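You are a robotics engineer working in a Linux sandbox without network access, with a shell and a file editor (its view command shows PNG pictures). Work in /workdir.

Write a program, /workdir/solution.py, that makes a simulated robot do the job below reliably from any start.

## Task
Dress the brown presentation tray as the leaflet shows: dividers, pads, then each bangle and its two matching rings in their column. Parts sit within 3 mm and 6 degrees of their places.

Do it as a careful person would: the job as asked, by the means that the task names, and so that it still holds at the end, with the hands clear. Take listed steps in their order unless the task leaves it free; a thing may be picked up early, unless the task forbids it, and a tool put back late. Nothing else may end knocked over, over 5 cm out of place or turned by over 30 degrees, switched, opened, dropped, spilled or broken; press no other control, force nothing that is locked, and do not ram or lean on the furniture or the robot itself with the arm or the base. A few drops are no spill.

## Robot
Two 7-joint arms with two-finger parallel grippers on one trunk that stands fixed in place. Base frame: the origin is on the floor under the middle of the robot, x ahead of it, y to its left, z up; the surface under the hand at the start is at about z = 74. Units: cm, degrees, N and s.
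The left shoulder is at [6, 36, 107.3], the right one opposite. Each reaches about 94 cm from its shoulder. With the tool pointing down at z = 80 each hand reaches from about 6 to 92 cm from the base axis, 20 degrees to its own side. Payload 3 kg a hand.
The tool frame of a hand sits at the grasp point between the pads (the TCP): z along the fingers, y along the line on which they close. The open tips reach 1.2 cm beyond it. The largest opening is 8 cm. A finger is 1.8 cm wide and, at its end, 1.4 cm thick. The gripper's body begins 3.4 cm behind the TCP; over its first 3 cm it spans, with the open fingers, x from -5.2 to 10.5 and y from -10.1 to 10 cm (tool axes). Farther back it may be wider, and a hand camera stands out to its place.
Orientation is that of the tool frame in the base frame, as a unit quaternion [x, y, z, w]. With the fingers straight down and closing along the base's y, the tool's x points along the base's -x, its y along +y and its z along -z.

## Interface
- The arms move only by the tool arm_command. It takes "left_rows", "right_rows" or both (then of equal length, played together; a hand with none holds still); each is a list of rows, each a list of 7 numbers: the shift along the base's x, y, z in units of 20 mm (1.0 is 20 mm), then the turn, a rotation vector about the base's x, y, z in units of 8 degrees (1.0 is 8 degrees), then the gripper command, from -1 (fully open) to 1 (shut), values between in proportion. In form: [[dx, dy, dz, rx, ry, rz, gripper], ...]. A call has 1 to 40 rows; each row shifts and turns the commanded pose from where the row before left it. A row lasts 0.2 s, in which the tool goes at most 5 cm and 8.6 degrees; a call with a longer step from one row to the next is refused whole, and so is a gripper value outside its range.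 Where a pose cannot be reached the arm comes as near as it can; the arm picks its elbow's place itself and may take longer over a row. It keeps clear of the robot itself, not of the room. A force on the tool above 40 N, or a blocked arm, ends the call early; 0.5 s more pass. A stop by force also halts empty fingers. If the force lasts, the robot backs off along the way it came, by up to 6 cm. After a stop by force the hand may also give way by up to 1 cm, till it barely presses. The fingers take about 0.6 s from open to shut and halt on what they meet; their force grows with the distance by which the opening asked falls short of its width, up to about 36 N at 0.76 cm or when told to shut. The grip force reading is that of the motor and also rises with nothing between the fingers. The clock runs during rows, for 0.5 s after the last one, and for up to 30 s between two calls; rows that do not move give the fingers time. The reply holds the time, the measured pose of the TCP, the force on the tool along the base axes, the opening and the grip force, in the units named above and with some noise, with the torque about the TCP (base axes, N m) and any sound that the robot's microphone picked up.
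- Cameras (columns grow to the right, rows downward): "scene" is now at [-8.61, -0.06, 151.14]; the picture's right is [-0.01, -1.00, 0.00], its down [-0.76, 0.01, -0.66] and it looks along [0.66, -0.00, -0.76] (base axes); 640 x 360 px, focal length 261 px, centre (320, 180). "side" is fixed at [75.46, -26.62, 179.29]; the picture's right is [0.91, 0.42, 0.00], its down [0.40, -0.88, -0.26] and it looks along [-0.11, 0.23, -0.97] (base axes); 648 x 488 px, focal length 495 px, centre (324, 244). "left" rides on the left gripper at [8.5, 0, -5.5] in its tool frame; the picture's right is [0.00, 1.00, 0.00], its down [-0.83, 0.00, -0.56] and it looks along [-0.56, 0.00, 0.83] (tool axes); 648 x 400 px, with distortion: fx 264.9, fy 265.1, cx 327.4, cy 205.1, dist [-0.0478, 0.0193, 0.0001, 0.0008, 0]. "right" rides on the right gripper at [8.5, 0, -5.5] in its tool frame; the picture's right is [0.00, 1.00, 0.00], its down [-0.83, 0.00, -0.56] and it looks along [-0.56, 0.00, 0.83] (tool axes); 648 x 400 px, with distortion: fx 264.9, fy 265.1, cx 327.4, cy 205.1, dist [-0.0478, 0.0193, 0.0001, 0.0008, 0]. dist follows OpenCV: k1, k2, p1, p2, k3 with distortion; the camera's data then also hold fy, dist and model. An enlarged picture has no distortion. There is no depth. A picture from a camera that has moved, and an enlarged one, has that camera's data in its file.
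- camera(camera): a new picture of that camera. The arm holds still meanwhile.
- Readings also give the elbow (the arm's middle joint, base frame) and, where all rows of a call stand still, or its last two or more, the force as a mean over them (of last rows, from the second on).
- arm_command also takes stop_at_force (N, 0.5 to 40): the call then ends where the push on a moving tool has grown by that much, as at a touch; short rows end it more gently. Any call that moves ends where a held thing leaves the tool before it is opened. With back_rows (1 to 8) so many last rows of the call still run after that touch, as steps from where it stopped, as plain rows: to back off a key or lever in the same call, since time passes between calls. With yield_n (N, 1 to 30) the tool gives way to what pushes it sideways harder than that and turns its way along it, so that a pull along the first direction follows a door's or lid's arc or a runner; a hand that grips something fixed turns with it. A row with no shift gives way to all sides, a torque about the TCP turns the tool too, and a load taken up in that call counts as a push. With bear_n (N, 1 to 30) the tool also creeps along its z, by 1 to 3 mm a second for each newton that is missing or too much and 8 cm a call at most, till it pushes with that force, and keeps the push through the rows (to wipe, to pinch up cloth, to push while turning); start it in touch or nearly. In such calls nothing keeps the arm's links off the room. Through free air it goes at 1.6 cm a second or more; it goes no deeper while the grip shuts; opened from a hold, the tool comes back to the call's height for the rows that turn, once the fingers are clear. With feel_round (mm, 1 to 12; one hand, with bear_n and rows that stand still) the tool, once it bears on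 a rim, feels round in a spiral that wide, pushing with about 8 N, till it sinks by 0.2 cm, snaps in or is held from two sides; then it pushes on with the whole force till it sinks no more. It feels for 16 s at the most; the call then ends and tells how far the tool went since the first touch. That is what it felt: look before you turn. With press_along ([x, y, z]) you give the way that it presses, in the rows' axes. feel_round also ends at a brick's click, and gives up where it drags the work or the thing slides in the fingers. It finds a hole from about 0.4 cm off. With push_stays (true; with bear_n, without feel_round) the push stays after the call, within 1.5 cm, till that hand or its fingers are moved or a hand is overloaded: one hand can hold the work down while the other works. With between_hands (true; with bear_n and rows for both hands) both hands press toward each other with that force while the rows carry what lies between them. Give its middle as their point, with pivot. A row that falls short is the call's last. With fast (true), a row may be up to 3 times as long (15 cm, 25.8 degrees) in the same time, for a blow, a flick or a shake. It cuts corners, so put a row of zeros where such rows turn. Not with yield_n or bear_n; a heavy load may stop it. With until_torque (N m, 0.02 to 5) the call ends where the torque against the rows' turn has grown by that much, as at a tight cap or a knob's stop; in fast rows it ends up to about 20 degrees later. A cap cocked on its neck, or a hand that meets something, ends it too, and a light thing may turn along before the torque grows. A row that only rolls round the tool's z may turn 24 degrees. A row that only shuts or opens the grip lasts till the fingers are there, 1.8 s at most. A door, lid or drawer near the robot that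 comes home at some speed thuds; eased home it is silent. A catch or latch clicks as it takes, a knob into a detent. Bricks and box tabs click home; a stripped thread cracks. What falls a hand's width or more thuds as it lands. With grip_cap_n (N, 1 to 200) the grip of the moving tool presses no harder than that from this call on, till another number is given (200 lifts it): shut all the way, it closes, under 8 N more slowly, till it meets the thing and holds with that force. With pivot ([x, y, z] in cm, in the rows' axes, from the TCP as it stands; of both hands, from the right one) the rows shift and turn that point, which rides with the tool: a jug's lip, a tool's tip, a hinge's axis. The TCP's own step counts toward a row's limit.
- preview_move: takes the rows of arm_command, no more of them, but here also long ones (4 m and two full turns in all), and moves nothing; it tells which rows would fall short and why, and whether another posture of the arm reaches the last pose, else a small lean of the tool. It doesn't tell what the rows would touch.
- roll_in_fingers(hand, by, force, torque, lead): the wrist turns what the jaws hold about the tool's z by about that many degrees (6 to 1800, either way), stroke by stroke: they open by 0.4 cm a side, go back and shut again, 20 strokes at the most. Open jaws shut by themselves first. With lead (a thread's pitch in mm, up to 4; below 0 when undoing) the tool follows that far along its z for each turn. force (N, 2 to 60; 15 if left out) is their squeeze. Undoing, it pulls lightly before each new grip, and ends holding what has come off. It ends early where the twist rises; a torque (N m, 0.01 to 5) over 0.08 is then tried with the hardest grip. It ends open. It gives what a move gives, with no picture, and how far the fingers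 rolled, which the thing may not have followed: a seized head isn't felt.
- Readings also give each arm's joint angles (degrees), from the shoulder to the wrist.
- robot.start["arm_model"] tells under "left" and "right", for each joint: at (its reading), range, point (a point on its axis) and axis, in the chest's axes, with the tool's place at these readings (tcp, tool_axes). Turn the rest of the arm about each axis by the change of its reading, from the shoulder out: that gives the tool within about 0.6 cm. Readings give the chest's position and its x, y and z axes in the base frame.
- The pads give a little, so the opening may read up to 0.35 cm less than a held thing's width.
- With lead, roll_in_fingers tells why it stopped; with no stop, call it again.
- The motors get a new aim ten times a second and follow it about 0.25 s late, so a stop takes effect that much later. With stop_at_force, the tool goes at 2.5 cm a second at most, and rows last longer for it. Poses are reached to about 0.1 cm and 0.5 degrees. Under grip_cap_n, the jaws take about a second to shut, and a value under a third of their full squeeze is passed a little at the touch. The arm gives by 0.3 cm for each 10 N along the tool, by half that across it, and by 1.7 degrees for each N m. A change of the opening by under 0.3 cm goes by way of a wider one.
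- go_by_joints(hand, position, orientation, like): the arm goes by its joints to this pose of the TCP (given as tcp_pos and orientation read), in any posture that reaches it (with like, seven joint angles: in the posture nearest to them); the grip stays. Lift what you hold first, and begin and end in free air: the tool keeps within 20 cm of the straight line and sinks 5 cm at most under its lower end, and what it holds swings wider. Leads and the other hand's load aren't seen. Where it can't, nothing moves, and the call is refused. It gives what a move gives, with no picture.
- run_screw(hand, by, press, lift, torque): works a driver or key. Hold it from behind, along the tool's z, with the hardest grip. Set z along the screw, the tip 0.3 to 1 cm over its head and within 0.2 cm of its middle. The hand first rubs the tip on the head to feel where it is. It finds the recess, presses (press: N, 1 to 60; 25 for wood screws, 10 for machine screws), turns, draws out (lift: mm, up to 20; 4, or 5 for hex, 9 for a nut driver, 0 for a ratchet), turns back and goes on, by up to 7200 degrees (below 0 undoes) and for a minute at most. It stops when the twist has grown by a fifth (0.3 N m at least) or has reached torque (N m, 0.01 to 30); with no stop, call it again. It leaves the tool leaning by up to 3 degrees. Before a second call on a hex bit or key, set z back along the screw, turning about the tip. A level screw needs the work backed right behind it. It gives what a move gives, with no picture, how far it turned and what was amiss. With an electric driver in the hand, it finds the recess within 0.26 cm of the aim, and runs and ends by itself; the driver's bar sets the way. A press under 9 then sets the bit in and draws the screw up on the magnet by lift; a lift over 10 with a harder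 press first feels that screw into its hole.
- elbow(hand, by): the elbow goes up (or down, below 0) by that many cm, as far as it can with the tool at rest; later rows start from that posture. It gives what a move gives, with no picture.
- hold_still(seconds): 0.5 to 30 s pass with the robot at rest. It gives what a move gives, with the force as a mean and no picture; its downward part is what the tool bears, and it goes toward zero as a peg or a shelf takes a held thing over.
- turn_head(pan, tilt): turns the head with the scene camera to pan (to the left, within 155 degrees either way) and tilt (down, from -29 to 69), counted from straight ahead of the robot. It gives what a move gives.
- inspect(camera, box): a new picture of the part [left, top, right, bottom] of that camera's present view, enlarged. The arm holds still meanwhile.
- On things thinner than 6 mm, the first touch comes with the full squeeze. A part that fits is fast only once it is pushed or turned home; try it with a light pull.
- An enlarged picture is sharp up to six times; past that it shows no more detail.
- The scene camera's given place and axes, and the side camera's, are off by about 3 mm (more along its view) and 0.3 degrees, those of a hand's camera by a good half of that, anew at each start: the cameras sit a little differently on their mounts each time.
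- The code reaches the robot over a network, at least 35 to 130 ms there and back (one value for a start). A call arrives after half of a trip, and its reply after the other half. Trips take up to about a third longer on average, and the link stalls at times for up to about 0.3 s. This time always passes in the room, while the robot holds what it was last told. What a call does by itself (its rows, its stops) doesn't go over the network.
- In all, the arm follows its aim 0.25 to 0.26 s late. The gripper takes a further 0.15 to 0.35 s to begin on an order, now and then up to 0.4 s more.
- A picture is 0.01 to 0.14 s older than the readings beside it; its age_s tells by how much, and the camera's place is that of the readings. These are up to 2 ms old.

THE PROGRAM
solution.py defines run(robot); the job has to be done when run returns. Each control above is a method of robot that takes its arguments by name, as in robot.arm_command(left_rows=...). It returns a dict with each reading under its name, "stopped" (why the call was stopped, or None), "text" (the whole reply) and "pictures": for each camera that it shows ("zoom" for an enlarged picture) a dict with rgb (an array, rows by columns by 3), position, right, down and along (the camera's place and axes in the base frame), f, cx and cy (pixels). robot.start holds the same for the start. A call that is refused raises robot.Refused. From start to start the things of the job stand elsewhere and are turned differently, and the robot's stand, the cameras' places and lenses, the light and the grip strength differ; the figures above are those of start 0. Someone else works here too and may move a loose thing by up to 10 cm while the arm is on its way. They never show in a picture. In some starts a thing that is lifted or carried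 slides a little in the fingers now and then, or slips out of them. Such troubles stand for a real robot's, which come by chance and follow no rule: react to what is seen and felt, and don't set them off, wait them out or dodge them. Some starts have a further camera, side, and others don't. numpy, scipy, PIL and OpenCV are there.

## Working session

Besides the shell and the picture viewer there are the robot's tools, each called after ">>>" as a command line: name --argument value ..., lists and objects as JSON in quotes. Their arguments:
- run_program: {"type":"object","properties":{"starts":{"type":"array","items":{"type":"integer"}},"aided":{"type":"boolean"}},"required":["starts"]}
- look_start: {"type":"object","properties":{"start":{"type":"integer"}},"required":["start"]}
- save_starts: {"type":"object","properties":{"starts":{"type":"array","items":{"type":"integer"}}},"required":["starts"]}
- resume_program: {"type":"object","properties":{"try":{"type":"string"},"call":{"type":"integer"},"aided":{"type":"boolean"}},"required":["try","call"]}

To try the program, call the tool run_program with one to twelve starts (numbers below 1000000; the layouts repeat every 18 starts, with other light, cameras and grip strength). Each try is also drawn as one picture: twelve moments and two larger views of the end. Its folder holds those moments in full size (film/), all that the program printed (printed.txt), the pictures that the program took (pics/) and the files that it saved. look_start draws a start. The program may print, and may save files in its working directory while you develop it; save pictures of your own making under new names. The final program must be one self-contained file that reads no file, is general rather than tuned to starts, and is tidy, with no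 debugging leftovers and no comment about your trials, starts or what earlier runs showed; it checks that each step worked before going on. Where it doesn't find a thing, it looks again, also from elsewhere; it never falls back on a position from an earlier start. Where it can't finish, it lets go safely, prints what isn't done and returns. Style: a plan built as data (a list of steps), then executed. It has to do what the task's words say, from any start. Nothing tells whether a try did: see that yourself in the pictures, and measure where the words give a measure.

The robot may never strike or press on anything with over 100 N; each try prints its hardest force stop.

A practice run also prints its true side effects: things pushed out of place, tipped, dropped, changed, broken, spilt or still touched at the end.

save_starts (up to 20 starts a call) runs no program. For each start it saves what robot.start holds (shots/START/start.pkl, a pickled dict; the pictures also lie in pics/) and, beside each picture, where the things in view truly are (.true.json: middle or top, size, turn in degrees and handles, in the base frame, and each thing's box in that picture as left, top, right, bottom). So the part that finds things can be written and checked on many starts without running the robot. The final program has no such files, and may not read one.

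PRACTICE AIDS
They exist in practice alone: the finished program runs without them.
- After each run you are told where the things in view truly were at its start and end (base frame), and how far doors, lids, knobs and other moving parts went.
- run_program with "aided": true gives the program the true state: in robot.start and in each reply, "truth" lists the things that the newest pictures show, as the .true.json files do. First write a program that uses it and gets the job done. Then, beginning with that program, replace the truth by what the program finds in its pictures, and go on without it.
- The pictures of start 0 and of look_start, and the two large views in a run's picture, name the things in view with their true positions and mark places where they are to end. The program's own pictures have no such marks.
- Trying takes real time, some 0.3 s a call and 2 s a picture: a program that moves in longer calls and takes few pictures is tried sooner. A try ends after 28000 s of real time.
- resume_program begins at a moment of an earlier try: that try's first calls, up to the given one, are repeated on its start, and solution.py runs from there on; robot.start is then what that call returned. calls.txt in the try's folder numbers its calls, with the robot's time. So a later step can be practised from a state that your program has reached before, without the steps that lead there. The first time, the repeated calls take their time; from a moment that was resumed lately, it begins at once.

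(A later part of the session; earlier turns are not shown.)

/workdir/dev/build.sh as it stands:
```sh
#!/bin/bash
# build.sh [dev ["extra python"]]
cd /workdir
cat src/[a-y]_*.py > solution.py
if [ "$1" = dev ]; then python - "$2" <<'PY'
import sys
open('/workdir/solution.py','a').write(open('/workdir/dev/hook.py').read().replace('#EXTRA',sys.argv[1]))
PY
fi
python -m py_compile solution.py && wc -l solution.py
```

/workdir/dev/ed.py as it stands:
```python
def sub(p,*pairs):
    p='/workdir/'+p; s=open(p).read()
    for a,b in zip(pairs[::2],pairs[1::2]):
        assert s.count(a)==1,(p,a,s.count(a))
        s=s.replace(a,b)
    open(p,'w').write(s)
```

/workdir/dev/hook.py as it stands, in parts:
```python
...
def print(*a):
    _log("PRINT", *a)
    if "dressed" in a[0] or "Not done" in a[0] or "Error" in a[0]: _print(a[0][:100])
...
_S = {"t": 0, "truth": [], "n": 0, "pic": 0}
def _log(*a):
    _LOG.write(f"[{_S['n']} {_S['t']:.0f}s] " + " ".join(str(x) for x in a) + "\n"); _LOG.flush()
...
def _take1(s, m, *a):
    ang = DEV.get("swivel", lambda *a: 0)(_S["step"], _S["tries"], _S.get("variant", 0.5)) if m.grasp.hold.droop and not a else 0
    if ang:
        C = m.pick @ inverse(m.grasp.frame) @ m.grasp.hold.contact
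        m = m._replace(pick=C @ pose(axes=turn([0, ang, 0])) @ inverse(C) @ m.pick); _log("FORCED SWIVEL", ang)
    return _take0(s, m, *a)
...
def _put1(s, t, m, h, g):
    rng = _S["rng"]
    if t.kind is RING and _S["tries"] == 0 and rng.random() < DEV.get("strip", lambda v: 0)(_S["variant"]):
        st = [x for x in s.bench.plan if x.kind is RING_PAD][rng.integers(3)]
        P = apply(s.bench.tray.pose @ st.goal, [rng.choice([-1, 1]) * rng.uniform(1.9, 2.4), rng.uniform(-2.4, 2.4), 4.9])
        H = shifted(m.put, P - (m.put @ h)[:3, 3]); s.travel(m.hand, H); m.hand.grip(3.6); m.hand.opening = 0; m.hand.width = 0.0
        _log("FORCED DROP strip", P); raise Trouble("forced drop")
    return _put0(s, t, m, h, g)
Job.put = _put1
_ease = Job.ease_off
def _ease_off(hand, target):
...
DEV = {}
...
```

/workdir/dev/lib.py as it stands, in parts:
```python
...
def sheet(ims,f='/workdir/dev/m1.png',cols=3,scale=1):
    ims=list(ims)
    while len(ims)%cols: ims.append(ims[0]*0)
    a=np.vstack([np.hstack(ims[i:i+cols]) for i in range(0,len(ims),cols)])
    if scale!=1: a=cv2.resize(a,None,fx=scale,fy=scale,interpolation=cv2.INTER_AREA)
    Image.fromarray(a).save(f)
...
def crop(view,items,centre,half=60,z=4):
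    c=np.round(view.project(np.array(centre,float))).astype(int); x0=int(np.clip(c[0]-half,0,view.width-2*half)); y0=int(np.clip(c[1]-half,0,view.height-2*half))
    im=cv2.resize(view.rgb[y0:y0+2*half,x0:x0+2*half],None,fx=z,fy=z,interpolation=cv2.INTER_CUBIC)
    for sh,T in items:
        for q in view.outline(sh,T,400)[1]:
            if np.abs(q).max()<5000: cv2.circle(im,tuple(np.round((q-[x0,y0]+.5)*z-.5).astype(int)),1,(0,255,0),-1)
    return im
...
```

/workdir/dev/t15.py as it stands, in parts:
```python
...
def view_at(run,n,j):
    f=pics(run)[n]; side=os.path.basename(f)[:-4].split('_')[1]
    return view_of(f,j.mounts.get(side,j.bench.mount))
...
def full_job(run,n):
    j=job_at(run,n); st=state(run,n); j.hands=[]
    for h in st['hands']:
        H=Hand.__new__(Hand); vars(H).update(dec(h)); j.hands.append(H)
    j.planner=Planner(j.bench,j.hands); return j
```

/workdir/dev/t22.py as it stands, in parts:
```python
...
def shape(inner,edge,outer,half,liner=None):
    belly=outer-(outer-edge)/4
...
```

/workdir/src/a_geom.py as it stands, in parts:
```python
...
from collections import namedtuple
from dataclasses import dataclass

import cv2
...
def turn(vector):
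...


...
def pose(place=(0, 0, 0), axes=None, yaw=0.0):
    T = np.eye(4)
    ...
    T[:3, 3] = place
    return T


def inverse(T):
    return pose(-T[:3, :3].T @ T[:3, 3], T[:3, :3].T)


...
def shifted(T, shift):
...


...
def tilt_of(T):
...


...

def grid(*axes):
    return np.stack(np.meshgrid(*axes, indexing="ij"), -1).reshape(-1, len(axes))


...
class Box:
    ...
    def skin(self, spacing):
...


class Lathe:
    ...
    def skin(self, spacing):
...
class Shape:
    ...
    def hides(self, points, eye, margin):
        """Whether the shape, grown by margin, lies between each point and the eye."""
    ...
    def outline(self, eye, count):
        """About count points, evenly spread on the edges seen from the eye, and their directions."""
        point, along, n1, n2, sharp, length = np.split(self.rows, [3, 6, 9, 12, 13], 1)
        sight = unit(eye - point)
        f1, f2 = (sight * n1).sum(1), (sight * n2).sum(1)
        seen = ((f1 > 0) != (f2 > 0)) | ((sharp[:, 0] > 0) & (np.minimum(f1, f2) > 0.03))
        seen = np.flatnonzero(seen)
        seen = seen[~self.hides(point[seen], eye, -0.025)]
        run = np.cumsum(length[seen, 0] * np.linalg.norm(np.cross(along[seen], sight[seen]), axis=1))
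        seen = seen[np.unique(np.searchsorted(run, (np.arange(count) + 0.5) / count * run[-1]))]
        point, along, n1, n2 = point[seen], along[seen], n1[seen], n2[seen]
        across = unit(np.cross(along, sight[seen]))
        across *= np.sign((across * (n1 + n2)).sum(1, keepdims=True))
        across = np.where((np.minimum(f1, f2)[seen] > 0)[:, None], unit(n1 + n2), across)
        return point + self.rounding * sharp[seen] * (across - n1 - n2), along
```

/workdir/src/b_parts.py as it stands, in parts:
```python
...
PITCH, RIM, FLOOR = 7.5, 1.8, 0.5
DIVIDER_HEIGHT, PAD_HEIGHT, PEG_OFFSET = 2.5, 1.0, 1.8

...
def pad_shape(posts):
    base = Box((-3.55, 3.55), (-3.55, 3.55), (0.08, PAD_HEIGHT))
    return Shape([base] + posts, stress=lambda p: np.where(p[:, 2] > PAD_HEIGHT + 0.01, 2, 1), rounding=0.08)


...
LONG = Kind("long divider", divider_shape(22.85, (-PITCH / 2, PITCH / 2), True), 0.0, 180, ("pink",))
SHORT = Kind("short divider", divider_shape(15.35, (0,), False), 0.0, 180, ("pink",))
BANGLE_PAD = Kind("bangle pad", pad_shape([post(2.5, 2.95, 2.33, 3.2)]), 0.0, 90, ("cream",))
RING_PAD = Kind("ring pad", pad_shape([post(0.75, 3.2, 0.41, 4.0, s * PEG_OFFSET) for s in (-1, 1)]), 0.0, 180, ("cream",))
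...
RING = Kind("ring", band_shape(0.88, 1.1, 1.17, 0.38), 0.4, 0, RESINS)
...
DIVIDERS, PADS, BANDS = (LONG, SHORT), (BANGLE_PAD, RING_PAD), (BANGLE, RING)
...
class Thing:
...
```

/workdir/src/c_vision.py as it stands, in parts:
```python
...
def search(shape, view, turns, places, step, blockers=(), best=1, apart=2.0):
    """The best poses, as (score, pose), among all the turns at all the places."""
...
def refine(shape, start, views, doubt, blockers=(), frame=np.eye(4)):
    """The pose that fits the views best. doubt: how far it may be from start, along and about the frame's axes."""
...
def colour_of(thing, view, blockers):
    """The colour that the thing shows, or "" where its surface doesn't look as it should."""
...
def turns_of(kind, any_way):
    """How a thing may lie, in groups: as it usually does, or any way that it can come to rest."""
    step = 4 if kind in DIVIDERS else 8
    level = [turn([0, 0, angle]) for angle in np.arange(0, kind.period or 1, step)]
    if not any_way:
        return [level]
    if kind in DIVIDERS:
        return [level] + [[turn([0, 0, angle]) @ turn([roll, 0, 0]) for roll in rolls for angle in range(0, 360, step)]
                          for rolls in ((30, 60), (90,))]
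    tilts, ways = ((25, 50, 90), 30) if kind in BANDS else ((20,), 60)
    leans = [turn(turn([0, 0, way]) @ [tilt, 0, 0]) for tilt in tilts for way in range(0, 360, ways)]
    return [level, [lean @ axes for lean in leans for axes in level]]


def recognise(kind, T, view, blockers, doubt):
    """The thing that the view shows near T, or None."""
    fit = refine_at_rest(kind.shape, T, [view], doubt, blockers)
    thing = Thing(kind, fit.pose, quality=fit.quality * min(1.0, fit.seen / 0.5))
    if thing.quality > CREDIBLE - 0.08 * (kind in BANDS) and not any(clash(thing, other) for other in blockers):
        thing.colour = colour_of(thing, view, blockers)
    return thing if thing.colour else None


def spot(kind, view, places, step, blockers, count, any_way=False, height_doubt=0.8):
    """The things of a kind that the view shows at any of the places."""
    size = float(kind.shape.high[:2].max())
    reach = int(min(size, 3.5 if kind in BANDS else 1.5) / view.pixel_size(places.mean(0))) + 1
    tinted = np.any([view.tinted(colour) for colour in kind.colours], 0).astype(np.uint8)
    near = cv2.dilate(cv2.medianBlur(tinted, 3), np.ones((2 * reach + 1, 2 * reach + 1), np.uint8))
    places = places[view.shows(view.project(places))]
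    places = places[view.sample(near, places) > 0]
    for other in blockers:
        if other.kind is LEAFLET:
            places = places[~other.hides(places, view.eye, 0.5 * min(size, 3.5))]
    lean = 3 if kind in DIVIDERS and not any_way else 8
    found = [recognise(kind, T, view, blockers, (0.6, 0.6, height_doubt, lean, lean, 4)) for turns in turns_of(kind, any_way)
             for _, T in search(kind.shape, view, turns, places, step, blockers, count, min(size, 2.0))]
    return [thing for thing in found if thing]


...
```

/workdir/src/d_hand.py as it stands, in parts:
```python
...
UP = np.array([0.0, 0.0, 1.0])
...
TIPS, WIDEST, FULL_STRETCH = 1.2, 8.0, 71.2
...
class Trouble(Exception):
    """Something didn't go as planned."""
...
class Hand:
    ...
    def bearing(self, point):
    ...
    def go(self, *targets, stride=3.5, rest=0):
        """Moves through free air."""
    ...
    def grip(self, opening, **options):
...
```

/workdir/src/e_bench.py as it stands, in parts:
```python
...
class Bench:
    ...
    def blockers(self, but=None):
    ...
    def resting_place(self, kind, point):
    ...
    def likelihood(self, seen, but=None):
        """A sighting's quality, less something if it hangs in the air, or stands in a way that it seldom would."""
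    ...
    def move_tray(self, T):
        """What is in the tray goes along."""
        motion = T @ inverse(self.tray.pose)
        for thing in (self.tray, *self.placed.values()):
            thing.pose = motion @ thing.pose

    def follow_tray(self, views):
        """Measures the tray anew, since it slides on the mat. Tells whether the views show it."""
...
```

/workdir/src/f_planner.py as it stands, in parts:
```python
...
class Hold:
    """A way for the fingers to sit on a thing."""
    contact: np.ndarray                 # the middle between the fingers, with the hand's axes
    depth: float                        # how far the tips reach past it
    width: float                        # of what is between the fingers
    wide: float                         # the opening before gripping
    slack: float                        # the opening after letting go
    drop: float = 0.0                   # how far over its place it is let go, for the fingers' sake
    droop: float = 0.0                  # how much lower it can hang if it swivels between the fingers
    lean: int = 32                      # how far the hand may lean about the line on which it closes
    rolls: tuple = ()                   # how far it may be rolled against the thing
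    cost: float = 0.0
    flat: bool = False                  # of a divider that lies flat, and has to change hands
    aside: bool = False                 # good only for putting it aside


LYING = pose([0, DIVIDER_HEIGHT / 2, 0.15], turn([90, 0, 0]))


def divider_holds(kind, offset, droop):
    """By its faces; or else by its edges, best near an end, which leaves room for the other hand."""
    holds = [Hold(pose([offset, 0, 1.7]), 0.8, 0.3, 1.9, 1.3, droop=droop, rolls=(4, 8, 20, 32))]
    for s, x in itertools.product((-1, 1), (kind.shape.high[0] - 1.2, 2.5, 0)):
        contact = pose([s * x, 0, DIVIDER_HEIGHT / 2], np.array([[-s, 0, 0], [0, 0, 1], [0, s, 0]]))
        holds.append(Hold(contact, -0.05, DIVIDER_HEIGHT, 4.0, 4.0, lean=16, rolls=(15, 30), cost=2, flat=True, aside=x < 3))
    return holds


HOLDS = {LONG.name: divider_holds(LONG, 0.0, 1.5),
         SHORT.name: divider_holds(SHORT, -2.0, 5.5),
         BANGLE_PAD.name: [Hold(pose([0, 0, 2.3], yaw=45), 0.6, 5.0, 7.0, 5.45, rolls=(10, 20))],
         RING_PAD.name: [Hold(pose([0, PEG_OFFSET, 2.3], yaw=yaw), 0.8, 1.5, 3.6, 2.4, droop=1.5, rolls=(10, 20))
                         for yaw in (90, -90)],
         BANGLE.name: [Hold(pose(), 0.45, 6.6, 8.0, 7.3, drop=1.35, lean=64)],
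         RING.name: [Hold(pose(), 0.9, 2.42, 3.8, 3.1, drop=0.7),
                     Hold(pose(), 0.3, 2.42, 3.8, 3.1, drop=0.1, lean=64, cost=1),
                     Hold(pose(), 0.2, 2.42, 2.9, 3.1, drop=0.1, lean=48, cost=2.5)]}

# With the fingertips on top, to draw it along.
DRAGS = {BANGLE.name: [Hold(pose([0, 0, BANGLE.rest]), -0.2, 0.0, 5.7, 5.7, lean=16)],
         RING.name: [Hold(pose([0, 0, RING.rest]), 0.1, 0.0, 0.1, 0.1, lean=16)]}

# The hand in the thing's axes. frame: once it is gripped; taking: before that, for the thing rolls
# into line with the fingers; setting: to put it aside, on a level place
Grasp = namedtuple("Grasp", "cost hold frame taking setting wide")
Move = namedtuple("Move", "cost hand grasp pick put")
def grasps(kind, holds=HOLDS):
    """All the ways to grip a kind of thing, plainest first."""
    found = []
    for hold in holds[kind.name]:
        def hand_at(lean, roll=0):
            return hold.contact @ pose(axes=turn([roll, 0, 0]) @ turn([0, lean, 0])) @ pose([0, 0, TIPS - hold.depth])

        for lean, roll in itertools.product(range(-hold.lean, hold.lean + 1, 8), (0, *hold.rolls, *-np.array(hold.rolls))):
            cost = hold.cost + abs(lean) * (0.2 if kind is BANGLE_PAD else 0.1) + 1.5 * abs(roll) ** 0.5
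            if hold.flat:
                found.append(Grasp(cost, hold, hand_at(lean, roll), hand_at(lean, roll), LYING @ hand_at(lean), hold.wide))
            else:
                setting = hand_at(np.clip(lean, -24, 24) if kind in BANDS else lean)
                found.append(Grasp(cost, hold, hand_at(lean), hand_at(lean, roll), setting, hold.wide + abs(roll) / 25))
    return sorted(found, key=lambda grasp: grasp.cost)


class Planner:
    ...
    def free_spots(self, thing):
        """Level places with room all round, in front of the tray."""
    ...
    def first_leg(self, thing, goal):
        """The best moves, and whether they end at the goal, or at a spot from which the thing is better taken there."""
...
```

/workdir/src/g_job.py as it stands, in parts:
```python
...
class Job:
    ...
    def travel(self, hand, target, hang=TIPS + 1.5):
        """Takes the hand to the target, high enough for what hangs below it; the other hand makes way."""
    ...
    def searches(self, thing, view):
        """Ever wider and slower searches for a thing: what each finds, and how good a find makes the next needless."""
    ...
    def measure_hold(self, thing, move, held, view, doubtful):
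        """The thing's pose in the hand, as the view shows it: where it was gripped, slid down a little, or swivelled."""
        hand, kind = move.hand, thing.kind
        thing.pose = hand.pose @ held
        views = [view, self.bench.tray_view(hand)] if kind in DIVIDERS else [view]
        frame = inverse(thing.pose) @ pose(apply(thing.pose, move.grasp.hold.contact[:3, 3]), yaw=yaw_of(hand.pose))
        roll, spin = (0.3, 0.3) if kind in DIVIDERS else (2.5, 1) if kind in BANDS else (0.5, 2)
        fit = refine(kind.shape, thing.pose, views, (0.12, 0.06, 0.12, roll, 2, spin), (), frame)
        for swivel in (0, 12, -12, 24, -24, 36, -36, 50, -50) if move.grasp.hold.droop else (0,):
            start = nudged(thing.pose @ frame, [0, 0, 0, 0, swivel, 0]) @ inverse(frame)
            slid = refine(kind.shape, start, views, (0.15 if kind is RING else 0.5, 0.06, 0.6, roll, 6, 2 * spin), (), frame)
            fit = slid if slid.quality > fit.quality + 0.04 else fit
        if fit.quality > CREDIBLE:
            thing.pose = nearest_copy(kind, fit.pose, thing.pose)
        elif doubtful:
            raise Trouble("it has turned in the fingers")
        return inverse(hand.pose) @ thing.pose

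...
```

```bash
cd /workdir && cp -r src /workdir/dev/src_backup_0120 && cd dev && python - <<'E'
from ed import sub
sub('src/a_geom.py',
'''def inverse(T):
    return pose(-T[:3, :3].T @ T[:3, 3], T[:3, :3].T)
''','''def inverse(T):
    return np.linalg.inv(T)
''',
'''        seen = seen[np.unique(np.searchsorted(run, (np.arange(count) + 0.5) / count * run[-1]))]
''','''        if len(seen):
            seen = seen[np.unique(np.searchsorted(run, (np.arange(count) + 0.5) / count * run[-1]))]
''')
sub('src/e_bench.py',
'''        for thing in (self.tray, *self.placed.values()):
            thing.pose = motion @ thing.pose
''','''        for thing in self.placed.values():
            thing.pose = motion @ thing.pose
        self.tray.pose = T
''')
sub('src/c_vision.py',
'''    """How a thing may lie, in groups: as it usually does, or any way that it can come to rest."""
    step = 4 if kind in DIVIDERS else 8
    level = [turn([0, 0, angle]) for angle in np.arange(0, kind.period or 1, step)]
    if not any_way:
        return [level]
    if kind in DIVIDERS:
        return [level] + [[turn([0, 0, angle]) @ turn([roll, 0, 0]) for roll in rolls for angle in range(0, 360, step)]
                          for rolls in ((30, 60), (90,))]
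    tilts, ways = ((25, 50, 90), 30) if kind in BANDS else ((20,), 60)
    leans = [turn(turn([0, 0, way]) @ [tilt, 0, 0]) for tilt in tilts for way in range(0, 360, ways)]
    return [level, [lean @ axes for lean in leans for axes in level]]
''','''    """How a thing may lie, in groups, each with what it adds to its height: as usual, or any way that it can come to rest."""
    step = 4 if kind in DIVIDERS else 8

    def all_round(*rolls):
        return [turn([0, 0, angle]) @ turn(roll) for roll in rolls for angle in range(0, 360, step)]

    level = [turn([0, 0, angle]) for angle in np.arange(0, kind.period or 1, step)]
    if not any_way:
        return [(level, 0)]
    if kind in DIVIDERS:
        return [(level, 0), (all_round([30, 0, 0], [60, 0, 0]), 0), (all_round([90, 0, 0]), 0)]
    tilts, ways = ((25, 50, 90), 30) if kind in BANDS else ((20,), 60)
    leans = [turn(turn([0, 0, way]) @ [tilt, 0, 0]) for tilt in tilts for way in range(0, 360, ways)]
    tipped = {BANGLE_PAD.name: [[117, 0, 0]], RING_PAD.name: [[113, 0, 0], [0, 135, 0]]}.get(kind.name, [])
    return [(level, 0), ([lean @ axes for lean in leans for axes in level], 0), *((all_round(roll), 3) for roll in tipped)]
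''',
'''    found = [recognise(kind, T, view, blockers, (0.6, 0.6, height_doubt, lean, lean, 4)) for turns in turns_of(kind, any_way)
             for _, T in search(kind.shape, view, turns, places, step, blockers, count, min(size, 2.0))]
''','''    found = [recognise(kind, T, view, blockers, (0.6, 0.6, height_doubt, lean, lean, 4))
             for turns, lift in turns_of(kind, any_way)
             for _, T in search(kind.shape, view, turns, places + [0, 0, lift], step, blockers, count, min(size, 2.0))]
''')
E
cat > t31.py <<'E'
from t30 import *
run='019_start111'
for n in (355,360,366,372,378,381,384):
    j=full_job(run,n); b=j.bench; v=view_at(run,n,j); b.follow_tray([v])
    o=b.placed['left ring pad']
    f=refine(RING_PAD.shape,o.pose,[v],(.2,.2,.1,1,1,1),[x for x in b.blockers(o) if x not in b.loose])
    g={355:([62.04,6.13,77.85],-93.7),360:([62.33,7.78,78.82],0),366:([63.18,9.07,79.13],90),372:([62.06,7.99,79.18],0),378:([63.26,9.62,79.81],90),381:([70.59,8.2,78.61],3),384:([64.12,8.76,77.37],0)}[n]
    s=Thing(RING_PAD,pose(g[0],yaw=g[1]))
    print(n,round(f.quality,2),round(f.seen,2),[(k,round(s.hides(t.points,v.eye).mean(),2)) for k,t in b.placed.items() if t.kind in PADS and s.hides(t.points,v.eye).mean()>0.1])
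n=355; j=full_job(run,n); b=j.bench; v=view_at(run,n,j)
th=[t for t in b.loose if t.kind is RING_PAD and t.quality==0][0]; print(th.place)
t0=time.time()
for S,en in j.searches(th,v):
    print(round(time.time()-t0,1),[(s.place,round(tilt_of(s.pose)),s.pose[2,2]<0,round(s.quality,2),round(b.likelihood(s,th),2)) for s in S])
E
python t31.py
```

```text
355 0.87 0.46 [('left bangle pad', np.float64(0.35)), ('left ring pad', np.float64(0.89))]
360 0.69 0.47 [('left bangle pad', np.float64(0.22)), ('left ring pad', np.float64(0.99))]
366 0.64 0.47 [('middle bangle pad', np.float64(0.14)), ('left ring pad', np.float64(1.0))]
372 0.58 0.45 [('left bangle pad', np.float64(0.14)), ('left ring pad', np.float64(1.0))]
378 0.63 0.47 [('middle bangle pad', np.float64(0.15)), ('left ring pad', np.float64(1.0))]
381 0.59 0.35 [('left bangle pad', np.float64(0.88))]
384 0.72 0.52 [('left ring pad', np.float64(0.99))]
[49.55 -1.21 73.97]
2.8 []
31.0 [(array([62.04,  6.13, 77.85]), 5, np.False_, 0.5, 0.5), (array([61.57,  0.48, 78.47]), 11, np.False_, 0.4, 0.4), (array([62.15, -0.52, 80.88]), 63, np.True_, 0.48, 0.48), (array([59.8 , -0.75, 78.69]), 72, np.True_, 0.53, 0.53), (array([59.69, -1.54, 82.14]), 63, np.True_, 0.46, 0.46), (array([43.36, -2.64, 77.4 ]), 67, np.True_, 0.56, 0.56), (array([60.54,  4.64, 81.55]), 50, np.True_, 0.43, 0.43), (array([59.72,  3.82, 82.3 ]), 48, np.True_, 0.45, np.float64(0.43)), (array([44.32, -2.25, 79.07]), 35, np.True_, 0.56, np.float64(0.47)), (array([61.18, -2.34, 81.01]), 51, np.True_, 0.42, 0.42)]
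```

```bash
cd /workdir/dev && python - <<'E'
from ed import sub
sub('src/c_vision.py',
'''        thing.colour = colour_of(thing, view, blockers)
    return thing if thing.colour else None
''','''        thing.colour = colour_of(thing, view, blockers)
    return thing if thing.colour and not is_echo(thing, view, blockers) else None


def is_echo(seen, view, blockers):
    """Whether a sighting would hide a known thing of its colour that shows better than it does."""
    return any(refine(other.kind.shape, other.pose, [view], (0.2, 0.2, 0.1, 1, 1, 1),
                      [thing for thing in blockers if thing is not other]).quality > seen.quality
               for other in blockers if other.colour == seen.colour and seen.hides(other.points, view.eye).mean() > 0.3)
''')
E
cat > t31.py <<'E'
from t30 import *
run='019_start111'
n=355; j=full_job(run,n); b=j.bench; v=view_at(run,n,j)
th=[t for t in b.loose if t.kind is RING_PAD and t.quality==0][0]; print(th.place)
t0=time.time(); ims=[]
for S,en in j.searches(th,v):
    print(round(time.time()-t0,1),[(s.place,round(tilt_of(s.pose)),bool(s.pose[2,2]<0),round(s.quality,2),round(float(b.likelihood(s,th)),2)) for s in S])
    ims+=[crop(v,[(s.kind.shape,s.pose)],s.place,70,3) for s in S]
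sheet(ims,cols=3)
E
python t31.py
```

```text
[49.55 -1.21 73.97]
2.6 []
29.1 [(array([43.36, -2.64, 77.4 ]), 67, True, 0.56, 0.56), (array([44.32, -2.25, 79.07]), 35, True, 0.56, 0.47)]
```

View /workdir/dev/m1.png

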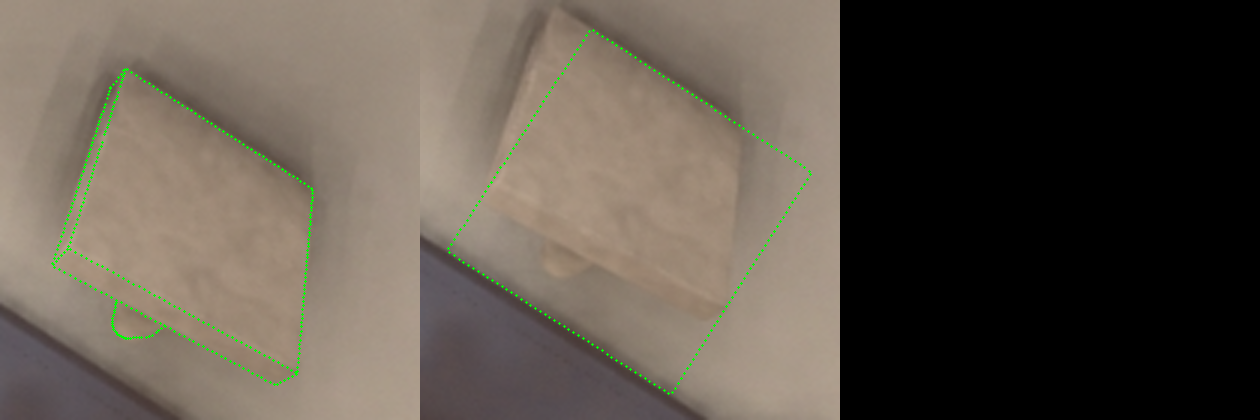

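```bash
cd /workdir/dev && python - <<'E'
from ed import sub
sub('src/a_geom.py','from dataclasses import dataclass\n','from dataclasses import dataclass, field\n')
sub('src/f_planner.py',
'''    droop: float = 0.0                  # how much lower it can hang if it swivels between the fingers
''','''    swivels: tuple = ()                 # by which it may turn between the fingers
    droop: float = 0.0                  # how much lower it hangs then
''',
'''    aside: bool = False                 # good only for putting it aside


LYING = pose([0, DIVIDER_HEIGHT / 2, 0.15], turn([90, 0, 0]))


def divider_holds(kind, offset, droop):
    """By its faces; or else by its edges, best near an end, which leaves room for the other hand."""
    holds = [Hold(pose([offset, 0, 1.7]), 0.8, 0.3, 1.9, 1.3, droop=droop, rolls=(4, 8, 20, 32))]
    for s, x in itertools.product((-1, 1), (kind.shape.high[0] - 1.2, 2.5, 0)):
        contact = pose([s * x, 0, DIVIDER_HEIGHT / 2], np.array([[-s, 0, 0], [0, 0, 1], [0, s, 0]]))
        holds.append(Hold(contact, -0.05, DIVIDER_HEIGHT, 4.0, 4.0, lean=16, rolls=(15, 30), cost=2, flat=True, aside=x < 3))
    return holds


HOLDS = {LONG.name: divider_holds(LONG, 0.0, 1.5),
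         SHORT.name: divider_holds(SHORT, -2.0, 5.5),
         BANGLE_PAD.name: [Hold(pose([0, 0, 2.3], yaw=45), 0.6, 5.0, 7.0, 5.45, rolls=(10, 20))],
         RING_PAD.name: [Hold(pose([0, PEG_OFFSET, 2.3], yaw=yaw), 0.8, 1.5, 3.6, 2.4, droop=1.5, rolls=(10, 20))
                         for yaw in (90, -90)],
''','''    aside: bool = False                 # good only for putting it aside
    stance: np.ndarray = field(default_factory=pose)        # of the thing as it is put aside


LYING = pose([0, DIVIDER_HEIGHT / 2, 0.15], turn([90, 0, 0]))
ON_EDGE = pose([0, -PAD_SIDE / 2, 0], turn([55, 0, 0])) @ pose([0, PAD_SIDE / 2, 0])


def divider_holds(kind, offset, swivels, droop):
    """By its faces; or else by its edges, best near an end, which leaves room for the other hand."""
    holds = [Hold(pose([offset, 0, 1.7]), 0.8, 0.3, 1.9, 1.3, swivels=swivels, droop=droop, rolls=(4, 8, 20, 32))]
    for s, x in itertools.product((-1, 1), (kind.shape.high[0] - 1.2, 2.5, 0)):
        contact = pose([s * x, 0, DIVIDER_HEIGHT / 2], np.array([[-s, 0, 0], [0, 0, 1], [0, s, 0]]))
        holds.append(Hold(contact, -0.05, DIVIDER_HEIGHT, 4.0, 4.0, lean=16, rolls=(15, 30), cost=2,
                          flat=True, aside=x < 3, stance=LYING))
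    return holds


def tipped_holds(*yaws):
    """For a pad that has tipped over: by its sides, to stand it on its lower edge so that it falls upright."""
    return [Hold(pose(yaw=yaw) @ pose([0, 1.9, PAD_HEIGHT / 2], np.array([[0, s, 0], [0, 0, 1], [s, 0, 0]])),
                 0.8, PAD_SIDE, WIDEST, WIDEST, droop=2.5, lean=24, cost=4,
                 aside=True, stance=pose(yaw=yaw) @ ON_EDGE @ pose(yaw=-yaw))
            for yaw, s in itertools.product(yaws, (-1, 1))]


HOLDS = {LONG.name: divider_holds(LONG, 0.0, (10, 20), 1.5),
         SHORT.name: divider_holds(SHORT, -2.0, (12, 24, 36, 50), 5.5),
         BANGLE_PAD.name: [Hold(pose([0, 0, 2.3], yaw=45), 0.6, 5.0, 7.0, 5.45, rolls=(10, 20))] + tipped_holds(0),
         RING_PAD.name: [Hold(pose([0, PEG_OFFSET, 2.3], yaw=yaw), 0.8, 1.5, 3.6, 2.4, swivels=(12,), droop=1.5, rolls=(10, 20))
                         for yaw in (90, -90)] + tipped_holds(0, 90),
''',
'''        for lean, roll in itertools.product(range(-hold.lean, hold.lean + 1, 8), (0, *hold.rolls, *-np.array(hold.rolls))):
            cost = hold.cost + abs(lean) * (0.2 if kind is BANGLE_PAD else 0.1) + 1.5 * abs(roll) ** 0.5
            if hold.flat:
                found.append(Grasp(cost, hold, hand_at(lean, roll), hand_at(lean, roll), LYING @ hand_at(lean), hold.wide))
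            else:
                setting = hand_at(np.clip(lean, -24, 24) if kind in BANDS else lean)
''','''        for lean, roll in itertools.product(range(-hold.lean, hold.lean + 1, 8), either_way(hold.rolls)):
            cost = hold.cost + abs(lean) * (0.2 if kind is BANGLE_PAD else 0.1) + 1.5 * abs(roll) ** 0.5
            setting = hold.stance @ hand_at(np.clip(lean, -24, 24) if kind in BANDS else lean)
            if hold.flat:
                found.append(Grasp(cost, hold, hand_at(lean, roll), hand_at(lean, roll), setting, hold.wide))
            else:
''')
sub('src/a_geom.py','''def grid(*axes):''','''def either_way(angles):
    return [0] + [sign * angle for angle in angles for sign in (1, -1)]


def grid(*axes):''',
'''DIVIDER_HEIGHT, PAD_HEIGHT, PEG_OFFSET = 2.5, 1.0, 1.8''' if False else 'def grid(*axes):','def grid(*axes):')
sub('src/b_parts.py','DIVIDER_HEIGHT, PAD_HEIGHT, PEG_OFFSET = 2.5, 1.0, 1.8','DIVIDER_HEIGHT, PAD_SIDE, PAD_HEIGHT, PEG_OFFSET = 2.5, 7.1, 1.0, 1.8',
'base = Box((-3.55, 3.55), (-3.55, 3.55), (0.08, PAD_HEIGHT))','base = Box((-PAD_SIDE / 2, PAD_SIDE / 2), (-PAD_SIDE / 2, PAD_SIDE / 2), (0.08, PAD_HEIGHT))')
sub('src/g_job.py','for swivel in (0, 12, -12, 24, -24, 36, -36, 50, -50) if move.grasp.hold.droop else (0,):','for swivel in either_way(move.grasp.hold.swivels):')
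sub('dev/hook.py','if m.grasp.hold.droop and not a else 0','if m.grasp.hold.swivels and not a else 0')
E
cat > t32.py <<'E'
from t30 import *
run='019_start111'
n=355; j=full_job(run,n); b=j.bench
th=[t for t in b.loose if t.kind is RING_PAD and t.quality==0][0]
st=[s for s in b.plan if s.name=='middle ring pad'][0]; goal=b.tray.pose@st.goal
rng=np.random.default_rng(0)
for kind,roll in ((RING_PAD,[113,0,0]),(RING_PAD,[0,135,0]),(BANGLE_PAD,[117,0,0])):
  th.kind=kind
  for P in ((45,-2.6),(55,22),(80,30),(40,-30)):
    out=[]
    for yaw in range(0,360,45):
        R=turn([0,0,yaw])@turn(roll); p=b.resting_place(kind,np.array([*P,75.]))
        th.pose=pose(p-UP*(kind.shape.skin@R.T)[:,2].min(),R)
        t0=time.time(); m,d=j.planner.first_leg(th,goal)
        out.append(f"{m[0].hand.side[0]}{m[0].cost:.1f}/{tilt_of(m[0].pick):.0f}/{tilt_of(m[0].put):.0f}{'D' if d else ''}" if m else '--')
    print(kind.name,roll,P,out,round(time.time()-t0,1))
E
python t32.py
```

```text
ring pad [113, 0, 0] (45, -2.6) ['r5.2/23/35', 'l5.1/23/35', 'r5.0/23/35', 'r5.0/23/35', 'r5.2/23/35', 'l5.1/23/35', 'r5.0/23/35', 'r5.0/23/35'] 1.5
ring pad [113, 0, 0] (55, 22) ['l5.0/23/35', 'l4.8/23/35', 'l4.7/23/35', 'l5.0/23/35', 'l5.0/23/35', 'l4.8/23/35', 'l4.7/23/35', 'l5.0/23/35'] 2.1
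ring pad [113, 0, 0] (80, 30) ['l5.0/23/35', 'l9.5/15/43', 'l7.8/7/51', 'l6.5/15/43', 'l5.2/23/35', 'l5.0/23/35', 'l4.6/23/35', 'l4.9/23/35'] 2.0
ring pad [113, 0, 0] (40, -30) ['r5.1/23/35', 'r5.2/23/35', 'r4.6/23/35', 'r4.7/23/35', 'r4.9/23/35', 'r4.9/23/35', 'l5.4/23/35', 'r5.5/15/43'] 2.1
ring pad [0, 135, 0] (45, -2.6) ['r5.1/45/35', 'r4.9/45/35', 'r4.8/45/35', 'r5.0/45/35', 'r5.3/45/35', 'l5.1/45/35', 'l4.9/45/35', 'l5.0/45/35'] 2.2
ring pad [0, 135, 0] (55, 22) ['l4.8/45/35', 'l5.2/45/35', 'l5.4/37/43', 'l5.5/37/43', 'l5.4/45/35', 'l4.9/45/35', 'l4.7/45/35', 'l4.7/45/35'] 2.2
ring pad [0, 135, 0] (80, 30) ['--', '--', 'l6.7/37/43', 'l6.4/37/43', 'l5.5/37/43', 'l4.9/45/35', 'l13.8/29/51', '--'] 1.9
ring pad [0, 135, 0] (40, -30) ['r4.8/45/35', 'r4.6/45/35', 'r4.5/45/35', 'r4.8/45/35', 'r5.4/45/35', 'l27.4/29/51', 'r6.6/37/43', 'r6.4/45/35'] 2.3
bangle pad [117, 0, 0] (45, -2.6) ['r4.8/27/35', 'l5.0/27/35', 'r5.0/27/35', 'r4.9/27/35', 'r4.8/27/35', 'l4.9/27/35', 'r5.0/27/35', 'r4.8/27/35'] 2.7
bangle pad [117, 0, 0] (55, 22) ['l4.7/27/35', 'l4.7/27/35', 'l4.7/27/35', 'l4.9/27/35', 'l4.6/27/35', 'l4.7/27/35', 'l4.7/27/35', 'l4.9/27/35'] 2.3
bangle pad [117, 0, 0] (80, 30) ['l5.3/27/35', 'l27.4/11/51', 'l11.0/11/51', 'l8.5/11/51', 'l5.1/27/35', 'l5.1/27/35', 'l4.6/27/35', 'l4.9/27/35'] 2.4
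bangle pad [117, 0, 0] (40, -30) ['r5.1/27/35', 'r5.2/27/35', 'r4.6/27/35', 'r4.6/27/35', 'r4.5/27/35', 'r4.8/27/35', 'l5.4/27/35', 'r6.2/19/43'] 2.2
```

```bash
cd /workdir/dev && python - <<'E'
from ed import sub
sub('dev/hook.py','''    if ang:
''','''    _S["tipping"] = "pad" in _S["step"] and not m.grasp.hold.aside and _S["tries"] == 0 and "rng" in _S and _S["rng"].random() < DEV.get("tip", 0)
    if _S["tipping"]: ang = -26 if m.grasp.hold.swivels else -14
    if ang:
''','''    rng = _S["rng"]
    if t.kind is RING and''','''    rng = _S["rng"]
    if _S.pop("tipping", False):
        spots = s.planner.free_spots(t); P = spots[min(rng.integers(4), len(spots) - 1)][:3, 3]
        yaw = m.hand.bearing(P) - m.hand.sign * rng.uniform(75, 130)
        H = pose(P + 12 * UP, yaw=yaw); s.travel(m.hand, H)
        L = pose(P + 6.2 * UP, turn([0, 0, yaw]) @ turn([0, 76 if t.kind is RING_PAD else 82, 0]))
        m.hand.go(shifted(L, 6 * UP), L); m.hand.grip(8); m.hand.go(shifted(L, 5 * L[:3, 2]), shifted(L, 5 * L[:3, 2] + 8 * UP), H); m.hand.grip(0)
        _log("FORCED TIP", P); raise Trouble("forced drop")
    if t.kind is RING and''')
E
cd /workdir && dev/build.sh dev 'DEV["tip"]=0.5; DEV["drop"]=lambda n,t,v: 0.45*("divider" in n and t==0); DEV["stop"]=lambda n,v,t: n=="red bangle" or t>1500; DEV["troubles"]=16'
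```

```text
1982 solution.py
```

>>> run_program --starts '[120,121,122,123,124,125]' --aided true

```text
start 120: the program ran to its end; ended at 824 s after 324 calls; force stops 0; side effects: none; picture: runs/020_start120/film.png
truly, at the start (base frame, cm): long divider middle [81.9, -27.5, 76.5], turned -90.0 degrees; short divider middle [75.5, -27.5, 76.5], turned -90.0 degrees; short divider middle [78.7, -27.5, 76.5], turned -90.0 degrees; bangle pad middle [61.0, 28.1, 76.6], turned -90.0 degrees; red resin bangle middle [52.2, 7.4, 74.8], turned 14.0 degrees; ring pad middle [57.2, 38.7, 77.0], turned -58.0 degrees; yellow resin ring middle [65.5, -23.5, 76.4], turned -90.0 degrees; yellow resin ring middle [60.5, -18.5, 76.4], turned -90.0 degrees; bangle pad middle [69.4, 24.9, 76.6], turned 0.0 degrees; green resin bangle middle [89.2, 36.3, 74.8], turned -99.0 degrees; ring pad middle [51.1, 25.4, 76.0], turned -95.0 degrees; red resin ring middle [60.5, -28.5, 76.4], turned -90.0 degrees; red resin ring middle [65.5, -18.5, 76.4], turned -90.0 degrees; bangle pad middle [72.2, 40.3, 76.6], turned 149.0 degrees; yellow resin bangle middle [80.4, 18.4, 75.8], turned -131.0 degrees; ring pad middle [54.5, -5.8, 76.7], turned -9.0 degrees
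truly, at the end (base frame, cm): long divider middle [72.7, 0.0, 76.7], turned -92.0 degrees; short divider middle [72.9, 3.7, 76.7], turned 178.0 degrees; short divider middle [72.6, -3.7, 76.7], turned 178.0 degrees; bangle pad middle [69.0, 0.1, 77.1], turned -92.0 degrees; red resin bangle middle [52.2, 7.4, 74.8], turned 14.0 degrees; ring pad middle [68.7, -7.3, 77.5], turned -92.0 degrees; yellow resin ring middle [65.5, -23.5, 76.4], turned -90.0 degrees; yellow resin ring middle [60.5, -18.5, 76.4], turned -90.0 degrees; bangle pad middle [76.8, 7.4, 77.1], turned -2.0 degrees; green resin bangle middle [89.2, 36.3, 74.8], turned -99.0 degrees; ring pad middle [76.5, -0.1, 77.5], turned -92.0 degrees; red resin ring middle [60.5, -28.5, 76.4], turned -90.0 degrees; red resin ring middle [65.5, -18.5, 76.4], turned -90.0 degrees; bangle pad middle [76.2, -7.6, 77.1], turned 178.0 degrees; yellow resin bangle middle [80.4, 18.4, 75.8], turned -131.0 degrees; ring pad middle [69.2, 7.6, 77.5], turned -92.0 degrees

start 121: the program ran to its end; ended at 1614 s after 492 calls; force stops 0; side effects: none; picture: runs/020_start121/film.png
truly, at the start (base frame, cm): long divider middle [76.9, -22.5, 76.5], turned -90.0 degrees; short divider middle [70.5, -22.5, 76.5], turned -90.0 degrees; short divider middle [73.7, -22.5, 76.5], turned -90.0 degrees; bangle pad middle [45.5, 23.1, 75.6], turned 32.0 degrees; red resin bangle middle [74.3, 24.5, 75.8], turned -90.0 degrees; ring pad middle [55.2, 34.5, 77.0], turned 67.0 degrees; yellow resin ring middle [60.5, -18.5, 76.4], turned -90.0 degrees; yellow resin ring middle [55.5, -13.5, 76.4], turned -90.0 degrees; bangle pad middle [65.0, 23.7, 76.6], turned -90.0 degrees; green resin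 bangle middle [80.9, 43.0, 75.5], turned -115.0 degrees; ring pad middle [65.0, 33.1, 77.0], turned -90.0 degrees; red resin ring middle [55.5, -23.5, 76.4], turned -90.0 degrees; red resin ring middle [60.5, -13.5, 76.4], turned -90.0 degrees; bangle pad middle [68.4, 41.9, 76.6], turned 180.0 degrees; yellow resin bangle middle [81.6, 33.1, 75.4], turned 100.0 degrees; ring pad middle [49.0, 8.3, 76.7], turned 58.0 degrees
truly, at the end (base frame, cm): long divider middle [71.4, -9.4, 77.2], turned -85.0 degrees; short divider middle [70.4, -22.5, 76.6], turned -90.0 degrees; short divider middle [73.7, -22.5, 76.6], turned -90.0 degrees; bangle pad middle [45.5, 23.1, 75.6], turned 32.0 degrees; red resin bangle middle [74.3, 24.5, 75.8], turned -90.0 degrees; ring pad middle [55.2, 34.5, 77.0], turned 67.0 degrees; yellow resin ring middle [60.5, -18.5, 76.4], turned -90.0 degrees; yellow resin ring middle [55.5, -13.5, 76.4], turned -90.0 degrees; bangle pad middle [65.0, 23.7, 76.6], turned -90.0 degrees; green resin bangle middle [80.9, 43.0, 75.5], turned -115.0 degrees; ring pad middle [65.0, 33.1, 77.0], turned -90.0 degrees; red resin ring middle [55.5, -23.5, 76.4], turned -90.0 degrees; red resin ring middle [60.5, -13.5, 76.4], turned -90.0 degrees; bangle pad middle [68.4, 41.9, 76.6], turned 180.0 degrees; yellow resin bangle middle [81.6, 33.1, 75.4], turned 100.0 degrees; ring pad middle [49.0, 8.3, 76.7], turned 58.0 degrees

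start 122: the program ran to its end; ended at 1075 s after 440 calls; force stops 0; side effects: none; picture: runs/020_start122/film.png
truly, at the start (base frame, cm): long divider middle [81.9, -32.5, 76.5], turned -90.0 degrees; short divider middle [75.5, -32.5, 76.5], turned -90.0 degrees; short divider middle [78.7, -32.5, 76.5], turned -90.0 degrees; bangle pad middle [61.0, 23.1, 76.6], turned -90.0 degrees; red resin bangle middle [79.3, 14.5, 75.8], turned -90.0 degrees; ring pad middle [53.3, 33.6, 76.6], turned 106.0 degrees; yellow resin ring middle [65.5, -28.5, 76.4], turned -90.0 degrees; yellow resin ring middle [60.5, -23.5, 76.4], turned -90.0 degrees; bangle pad middle [70.0, 13.7, 76.6], turned -90.0 degrees; green resin bangle middle [88.1, 34.6, 74.8], turned -133.0 degrees; ring pad middle [70.0, 23.1, 77.0], turned -90.0 degrees; red resin ring middle [60.5, -33.5, 76.4], turned -90.0 degrees; red resin ring middle [65.5, -23.5, 76.4], turned -90.0 degrees; bangle pad middle [64.4, 34.2, 76.6], turned -19.0 degrees; yellow resin bangle middle [80.5, 25.2, 75.8], turned 87.0 degrees; ring pad middle [52.4, -8.4, 76.5], turned 56.0 degrees
truly, at the end (base frame, cm): long divider middle [72.9, -5.0, 76.7], turned -90.0 degrees; short divider middle [72.9, -1.3, 76.7], turned 180.0 degrees; short divider middle [72.8, -8.7, 76.7], turned 0.0 degrees; bangle pad middle [76.6, 2.5, 77.1], turned -90.0 degrees; red resin bangle middle [79.3, 14.5, 75.8], turned -90.0 degrees; ring pad middle [69.1, -12.5, 77.5], turned 90.0 degrees; yellow resin ring middle [65.5, -28.5, 76.4], turned -90.0 degrees; yellow resin ring middle [60.5, -23.5, 76.4], turned -90.0 degrees; bangle pad middle [36.5, 4.2, 75.6], turned -28.0 degrees; green resin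 bangle middle [88.1, 34.6, 74.8], turned -133.0 degrees; ring pad middle [76.6, -5.1, 77.5], turned -90.0 degrees; red resin ring middle [60.5, -33.5, 76.4], turned -90.0 degrees; red resin ring middle [65.5, -23.5, 76.4], turned -90.0 degrees; bangle pad middle [69.1, -5.0, 77.1], turned 0.0 degrees; yellow resin bangle middle [80.5, 25.2, 75.8], turned 87.0 degrees; ring pad middle [69.2, 2.4, 77.5], turned -90.0 degrees

start 123: the program ran to its end; ended at 1588 s after 446 calls; force stops 0; side effects: none; picture: runs/020_start123/film.png
truly, at the start (base frame, cm): long divider middle [76.9, -22.5, 76.5], turned -90.0 degrees; short divider middle [70.5, -22.5, 76.5], turned -90.0 degrees; short divider middle [73.7, -22.5, 76.5], turned -90.0 degrees; bangle pad middle [63.4, 37.6, 76.6], turned -78.0 degrees; red resin bangle middle [84.9, 34.3, 74.8], turned -180.0 degrees; ring pad middle [50.1, 43.0, 76.8], turned 117.0 degrees; yellow resin ring middle [60.5, -18.5, 76.4], turned -90.0 degrees; yellow resin ring middle [55.5, -13.5, 76.4], turned -90.0 degrees; bangle pad middle [65.0, 23.7, 76.6], turned -90.0 degrees; green resin bangle middle [76.8, 44.7, 75.8], turned -2.0 degrees; ring pad middle [48.3, 12.6, 76.6], turned -19.0 degrees; red resin ring middle [55.5, -23.5, 76.4], turned -90.0 degrees; red resin ring middle [60.5, -13.5, 76.4], turned -90.0 degrees; bangle pad middle [65.5, 46.8, 76.6], turned -90.0 degrees; yellow resin bangle middle [75.3, 27.5, 75.8], turned -150.0 degrees; ring pad middle [56.0, 23.7, 77.0], turned -90.0 degrees
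truly, at the end (base frame, cm): long divider middle [71.9, -11.9, 76.9], turned -89.0 degrees; short divider middle [70.6, -22.5, 76.6], turned -90.0 degrees; short divider middle [73.8, -22.5, 76.5], turned -90.0 degrees; bangle pad middle [63.4, 37.6, 76.6], turned -78.0 degrees; red resin bangle middle [84.9, 34.3, 74.8], turned -180.0 degrees; ring pad middle [50.1, 43.0, 76.8], turned 117.0 degrees; yellow resin ring middle [60.6, -18.5, 76.4], turned -90.0 degrees; yellow resin ring middle [55.6, -13.5, 76.4], turned -90.0 degrees; bangle pad middle [65.0, 23.7, 76.6], turned -90.0 degrees; green resin bangle middle [76.8, 44.7, 75.8], turned -2.0 degrees; ring pad middle [48.4, 12.6, 76.6], turned -19.0 degrees; red resin ring middle [55.6, -23.5, 76.4], turned -90.0 degrees; red resin ring middle [60.6, -13.5, 76.4], turned -90.0 degrees; bangle pad middle [65.5, 46.8, 76.6], turned -90.0 degrees; yellow resin bangle middle [75.3, 27.5, 75.8], turned -150.0 degrees; ring pad middle [56.0, 23.7, 77.0], turned -90.0 degrees

start 124: the program ran to its end; ended at 1305 s after 553 calls; force stops 0; side effects: none; picture: runs/020_start124/film.png
truly, at the start (base frame, cm): long divider middle [71.9, -22.5, 76.5], turned -90.0 degrees; short divider middle [65.5, -22.5, 76.5], turned -90.0 degrees; short divider middle [68.7, -22.5, 76.5], turned -90.0 degrees; bangle pad middle [45.9, 6.4, 76.5], turned 133.0 degrees; red resin bangle middle [43.1, 17.9, 74.8], turned 22.0 degrees; ring pad middle [51.6, 36.4, 77.0], turned -2.0 degrees; yellow resin ring middle [55.5, -18.5, 76.4], turned -90.0 degrees; yellow resin ring middle [50.5, -13.5, 76.4], turned -90.0 degrees; bangle pad middle [56.7, 24.4, 76.6], turned -86.0 degrees; green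 resin bangle middle [70.7, 45.6, 75.8], turned -111.0 degrees; ring pad middle [60.0, 33.1, 77.0], turned -90.0 degrees; red resin ring middle [50.5, -23.5, 76.4], turned -90.0 degrees; red resin ring middle [55.5, -13.5, 76.4], turned -90.0 degrees; bangle pad middle [60.0, 42.5, 76.6], turned -90.0 degrees; yellow resin bangle middle [71.5, 33.9, 75.8], turned 33.0 degrees; ring pad middle [40.6, 36.1, 76.0], turned -38.0 degrees
truly, at the end (base frame, cm): long divider middle [62.4, 5.1, 76.7], turned -90.0 degrees; short divider middle [62.4, 8.8, 76.7], turned 180.0 degrees; short divider middle [62.4, 1.3, 76.7], turned 180.0 degrees; bangle pad middle [35.2, 3.4, 75.6], turned -96.0 degrees; red resin bangle middle [43.1, 17.9, 74.8], turned 22.0 degrees; ring pad middle [66.2, 5.0, 77.5], turned -91.0 degrees; yellow resin ring middle [55.1, -18.5, 76.4], turned -90.0 degrees; yellow resin ring middle [50.2, -13.4, 76.4], turned -90.0 degrees; bangle pad middle [66.3, 12.5, 77.1], turned -91.0 degrees; green resin bangle middle [70.7, 45.6, 75.8], turned -111.0 degrees; ring pad middle [58.7, 12.6, 77.5], turned -91.0 degrees; red resin ring middle [50.1, -23.4, 76.4], turned -91.0 degrees; red resin ring middle [55.2, -13.5, 76.4], turned -90.0 degrees; bangle pad middle [58.6, 5.0, 77.1], turned -91.0 degrees; yellow resin bangle middle [71.4, 33.9, 75.8], turned 32.0 degrees; ring pad middle [58.5, -2.4, 77.5], turned -90.0 degrees

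start 125: the program ran to its end; ended at 888 s after 387 calls; force stops 0; side effects: none; picture: runs/020_start125/film.png
truly, at the start (base frame, cm): long divider middle [81.9, -22.5, 76.5], turned -90.0 degrees; short divider middle [75.5, -22.5, 76.5], turned -90.0 degrees; short divider middle [78.7, -22.5, 76.5], turned -90.0 degrees; bangle pad middle [57.0, 27.6, 76.6], turned 5.0 degrees; red resin bangle middle [80.6, 23.6, 75.8], turned -50.0 degrees; ring pad middle [58.0, 44.7, 77.0], turned 42.0 degrees; yellow resin ring middle [65.5, -18.5, 76.4], turned -90.0 degrees; yellow resin ring middle [60.5, -13.5, 76.4], turned -90.0 degrees; bangle pad middle [68.5, 29.8, 76.6], turned -69.0 degrees; green resin bangle middle [85.7, 42.8, 75.5], turned -110.0 degrees; ring pad middle [53.9, 13.7, 76.7], turned -38.0 degrees; red resin ring middle [60.5, -23.5, 76.4], turned -90.0 degrees; red resin ring middle [65.5, -13.5, 76.4], turned -90.0 degrees; bangle pad middle [69.2, 45.0, 76.6], turned -104.0 degrees; yellow resin bangle middle [79.3, 33.5, 75.8], turned -90.0 degrees; ring pad middle [57.9, -5.2, 77.0], turned -136.0 degrees
truly, at the end (base frame, cm): long divider middle [72.6, 5.1, 76.7], turned -91.0 degrees; short divider middle [72.6, 8.8, 76.7], turned 179.0 degrees; short divider middle [72.5, 1.3, 76.7], turned 179.0 degrees; bangle pad middle [46.6, -1.0, 76.8], turned -92.0 degrees; red resin bangle middle [80.6, 23.6, 75.8], turned -50.0 degrees; ring pad middle [48.8, 5.6, 76.0], turned -1.0 degrees; yellow resin ring middle [65.5, -18.5, 76.4], turned -90.0 degrees; yellow resin ring middle [60.5, -13.5, 76.4], turned -90.0 degrees; bangle pad middle [76.5, 12.5, 77.1], turned -91.0 degrees; green resin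 bangle middle [85.7, 42.8, 75.5], turned -110.0 degrees; ring pad middle [69.0, 12.6, 77.5], turned -91.0 degrees; red resin ring middle [60.5, -23.5, 76.4], turned -90.0 degrees; red resin ring middle [65.5, -13.5, 76.4], turned -90.0 degrees; bangle pad middle [68.8, 5.2, 77.1], turned -91.0 degrees; yellow resin bangle middle [79.3, 33.5, 75.8], turned -90.0 degrees; ring pad middle [76.3, 5.1, 77.5], turned -91.0 degrees
```

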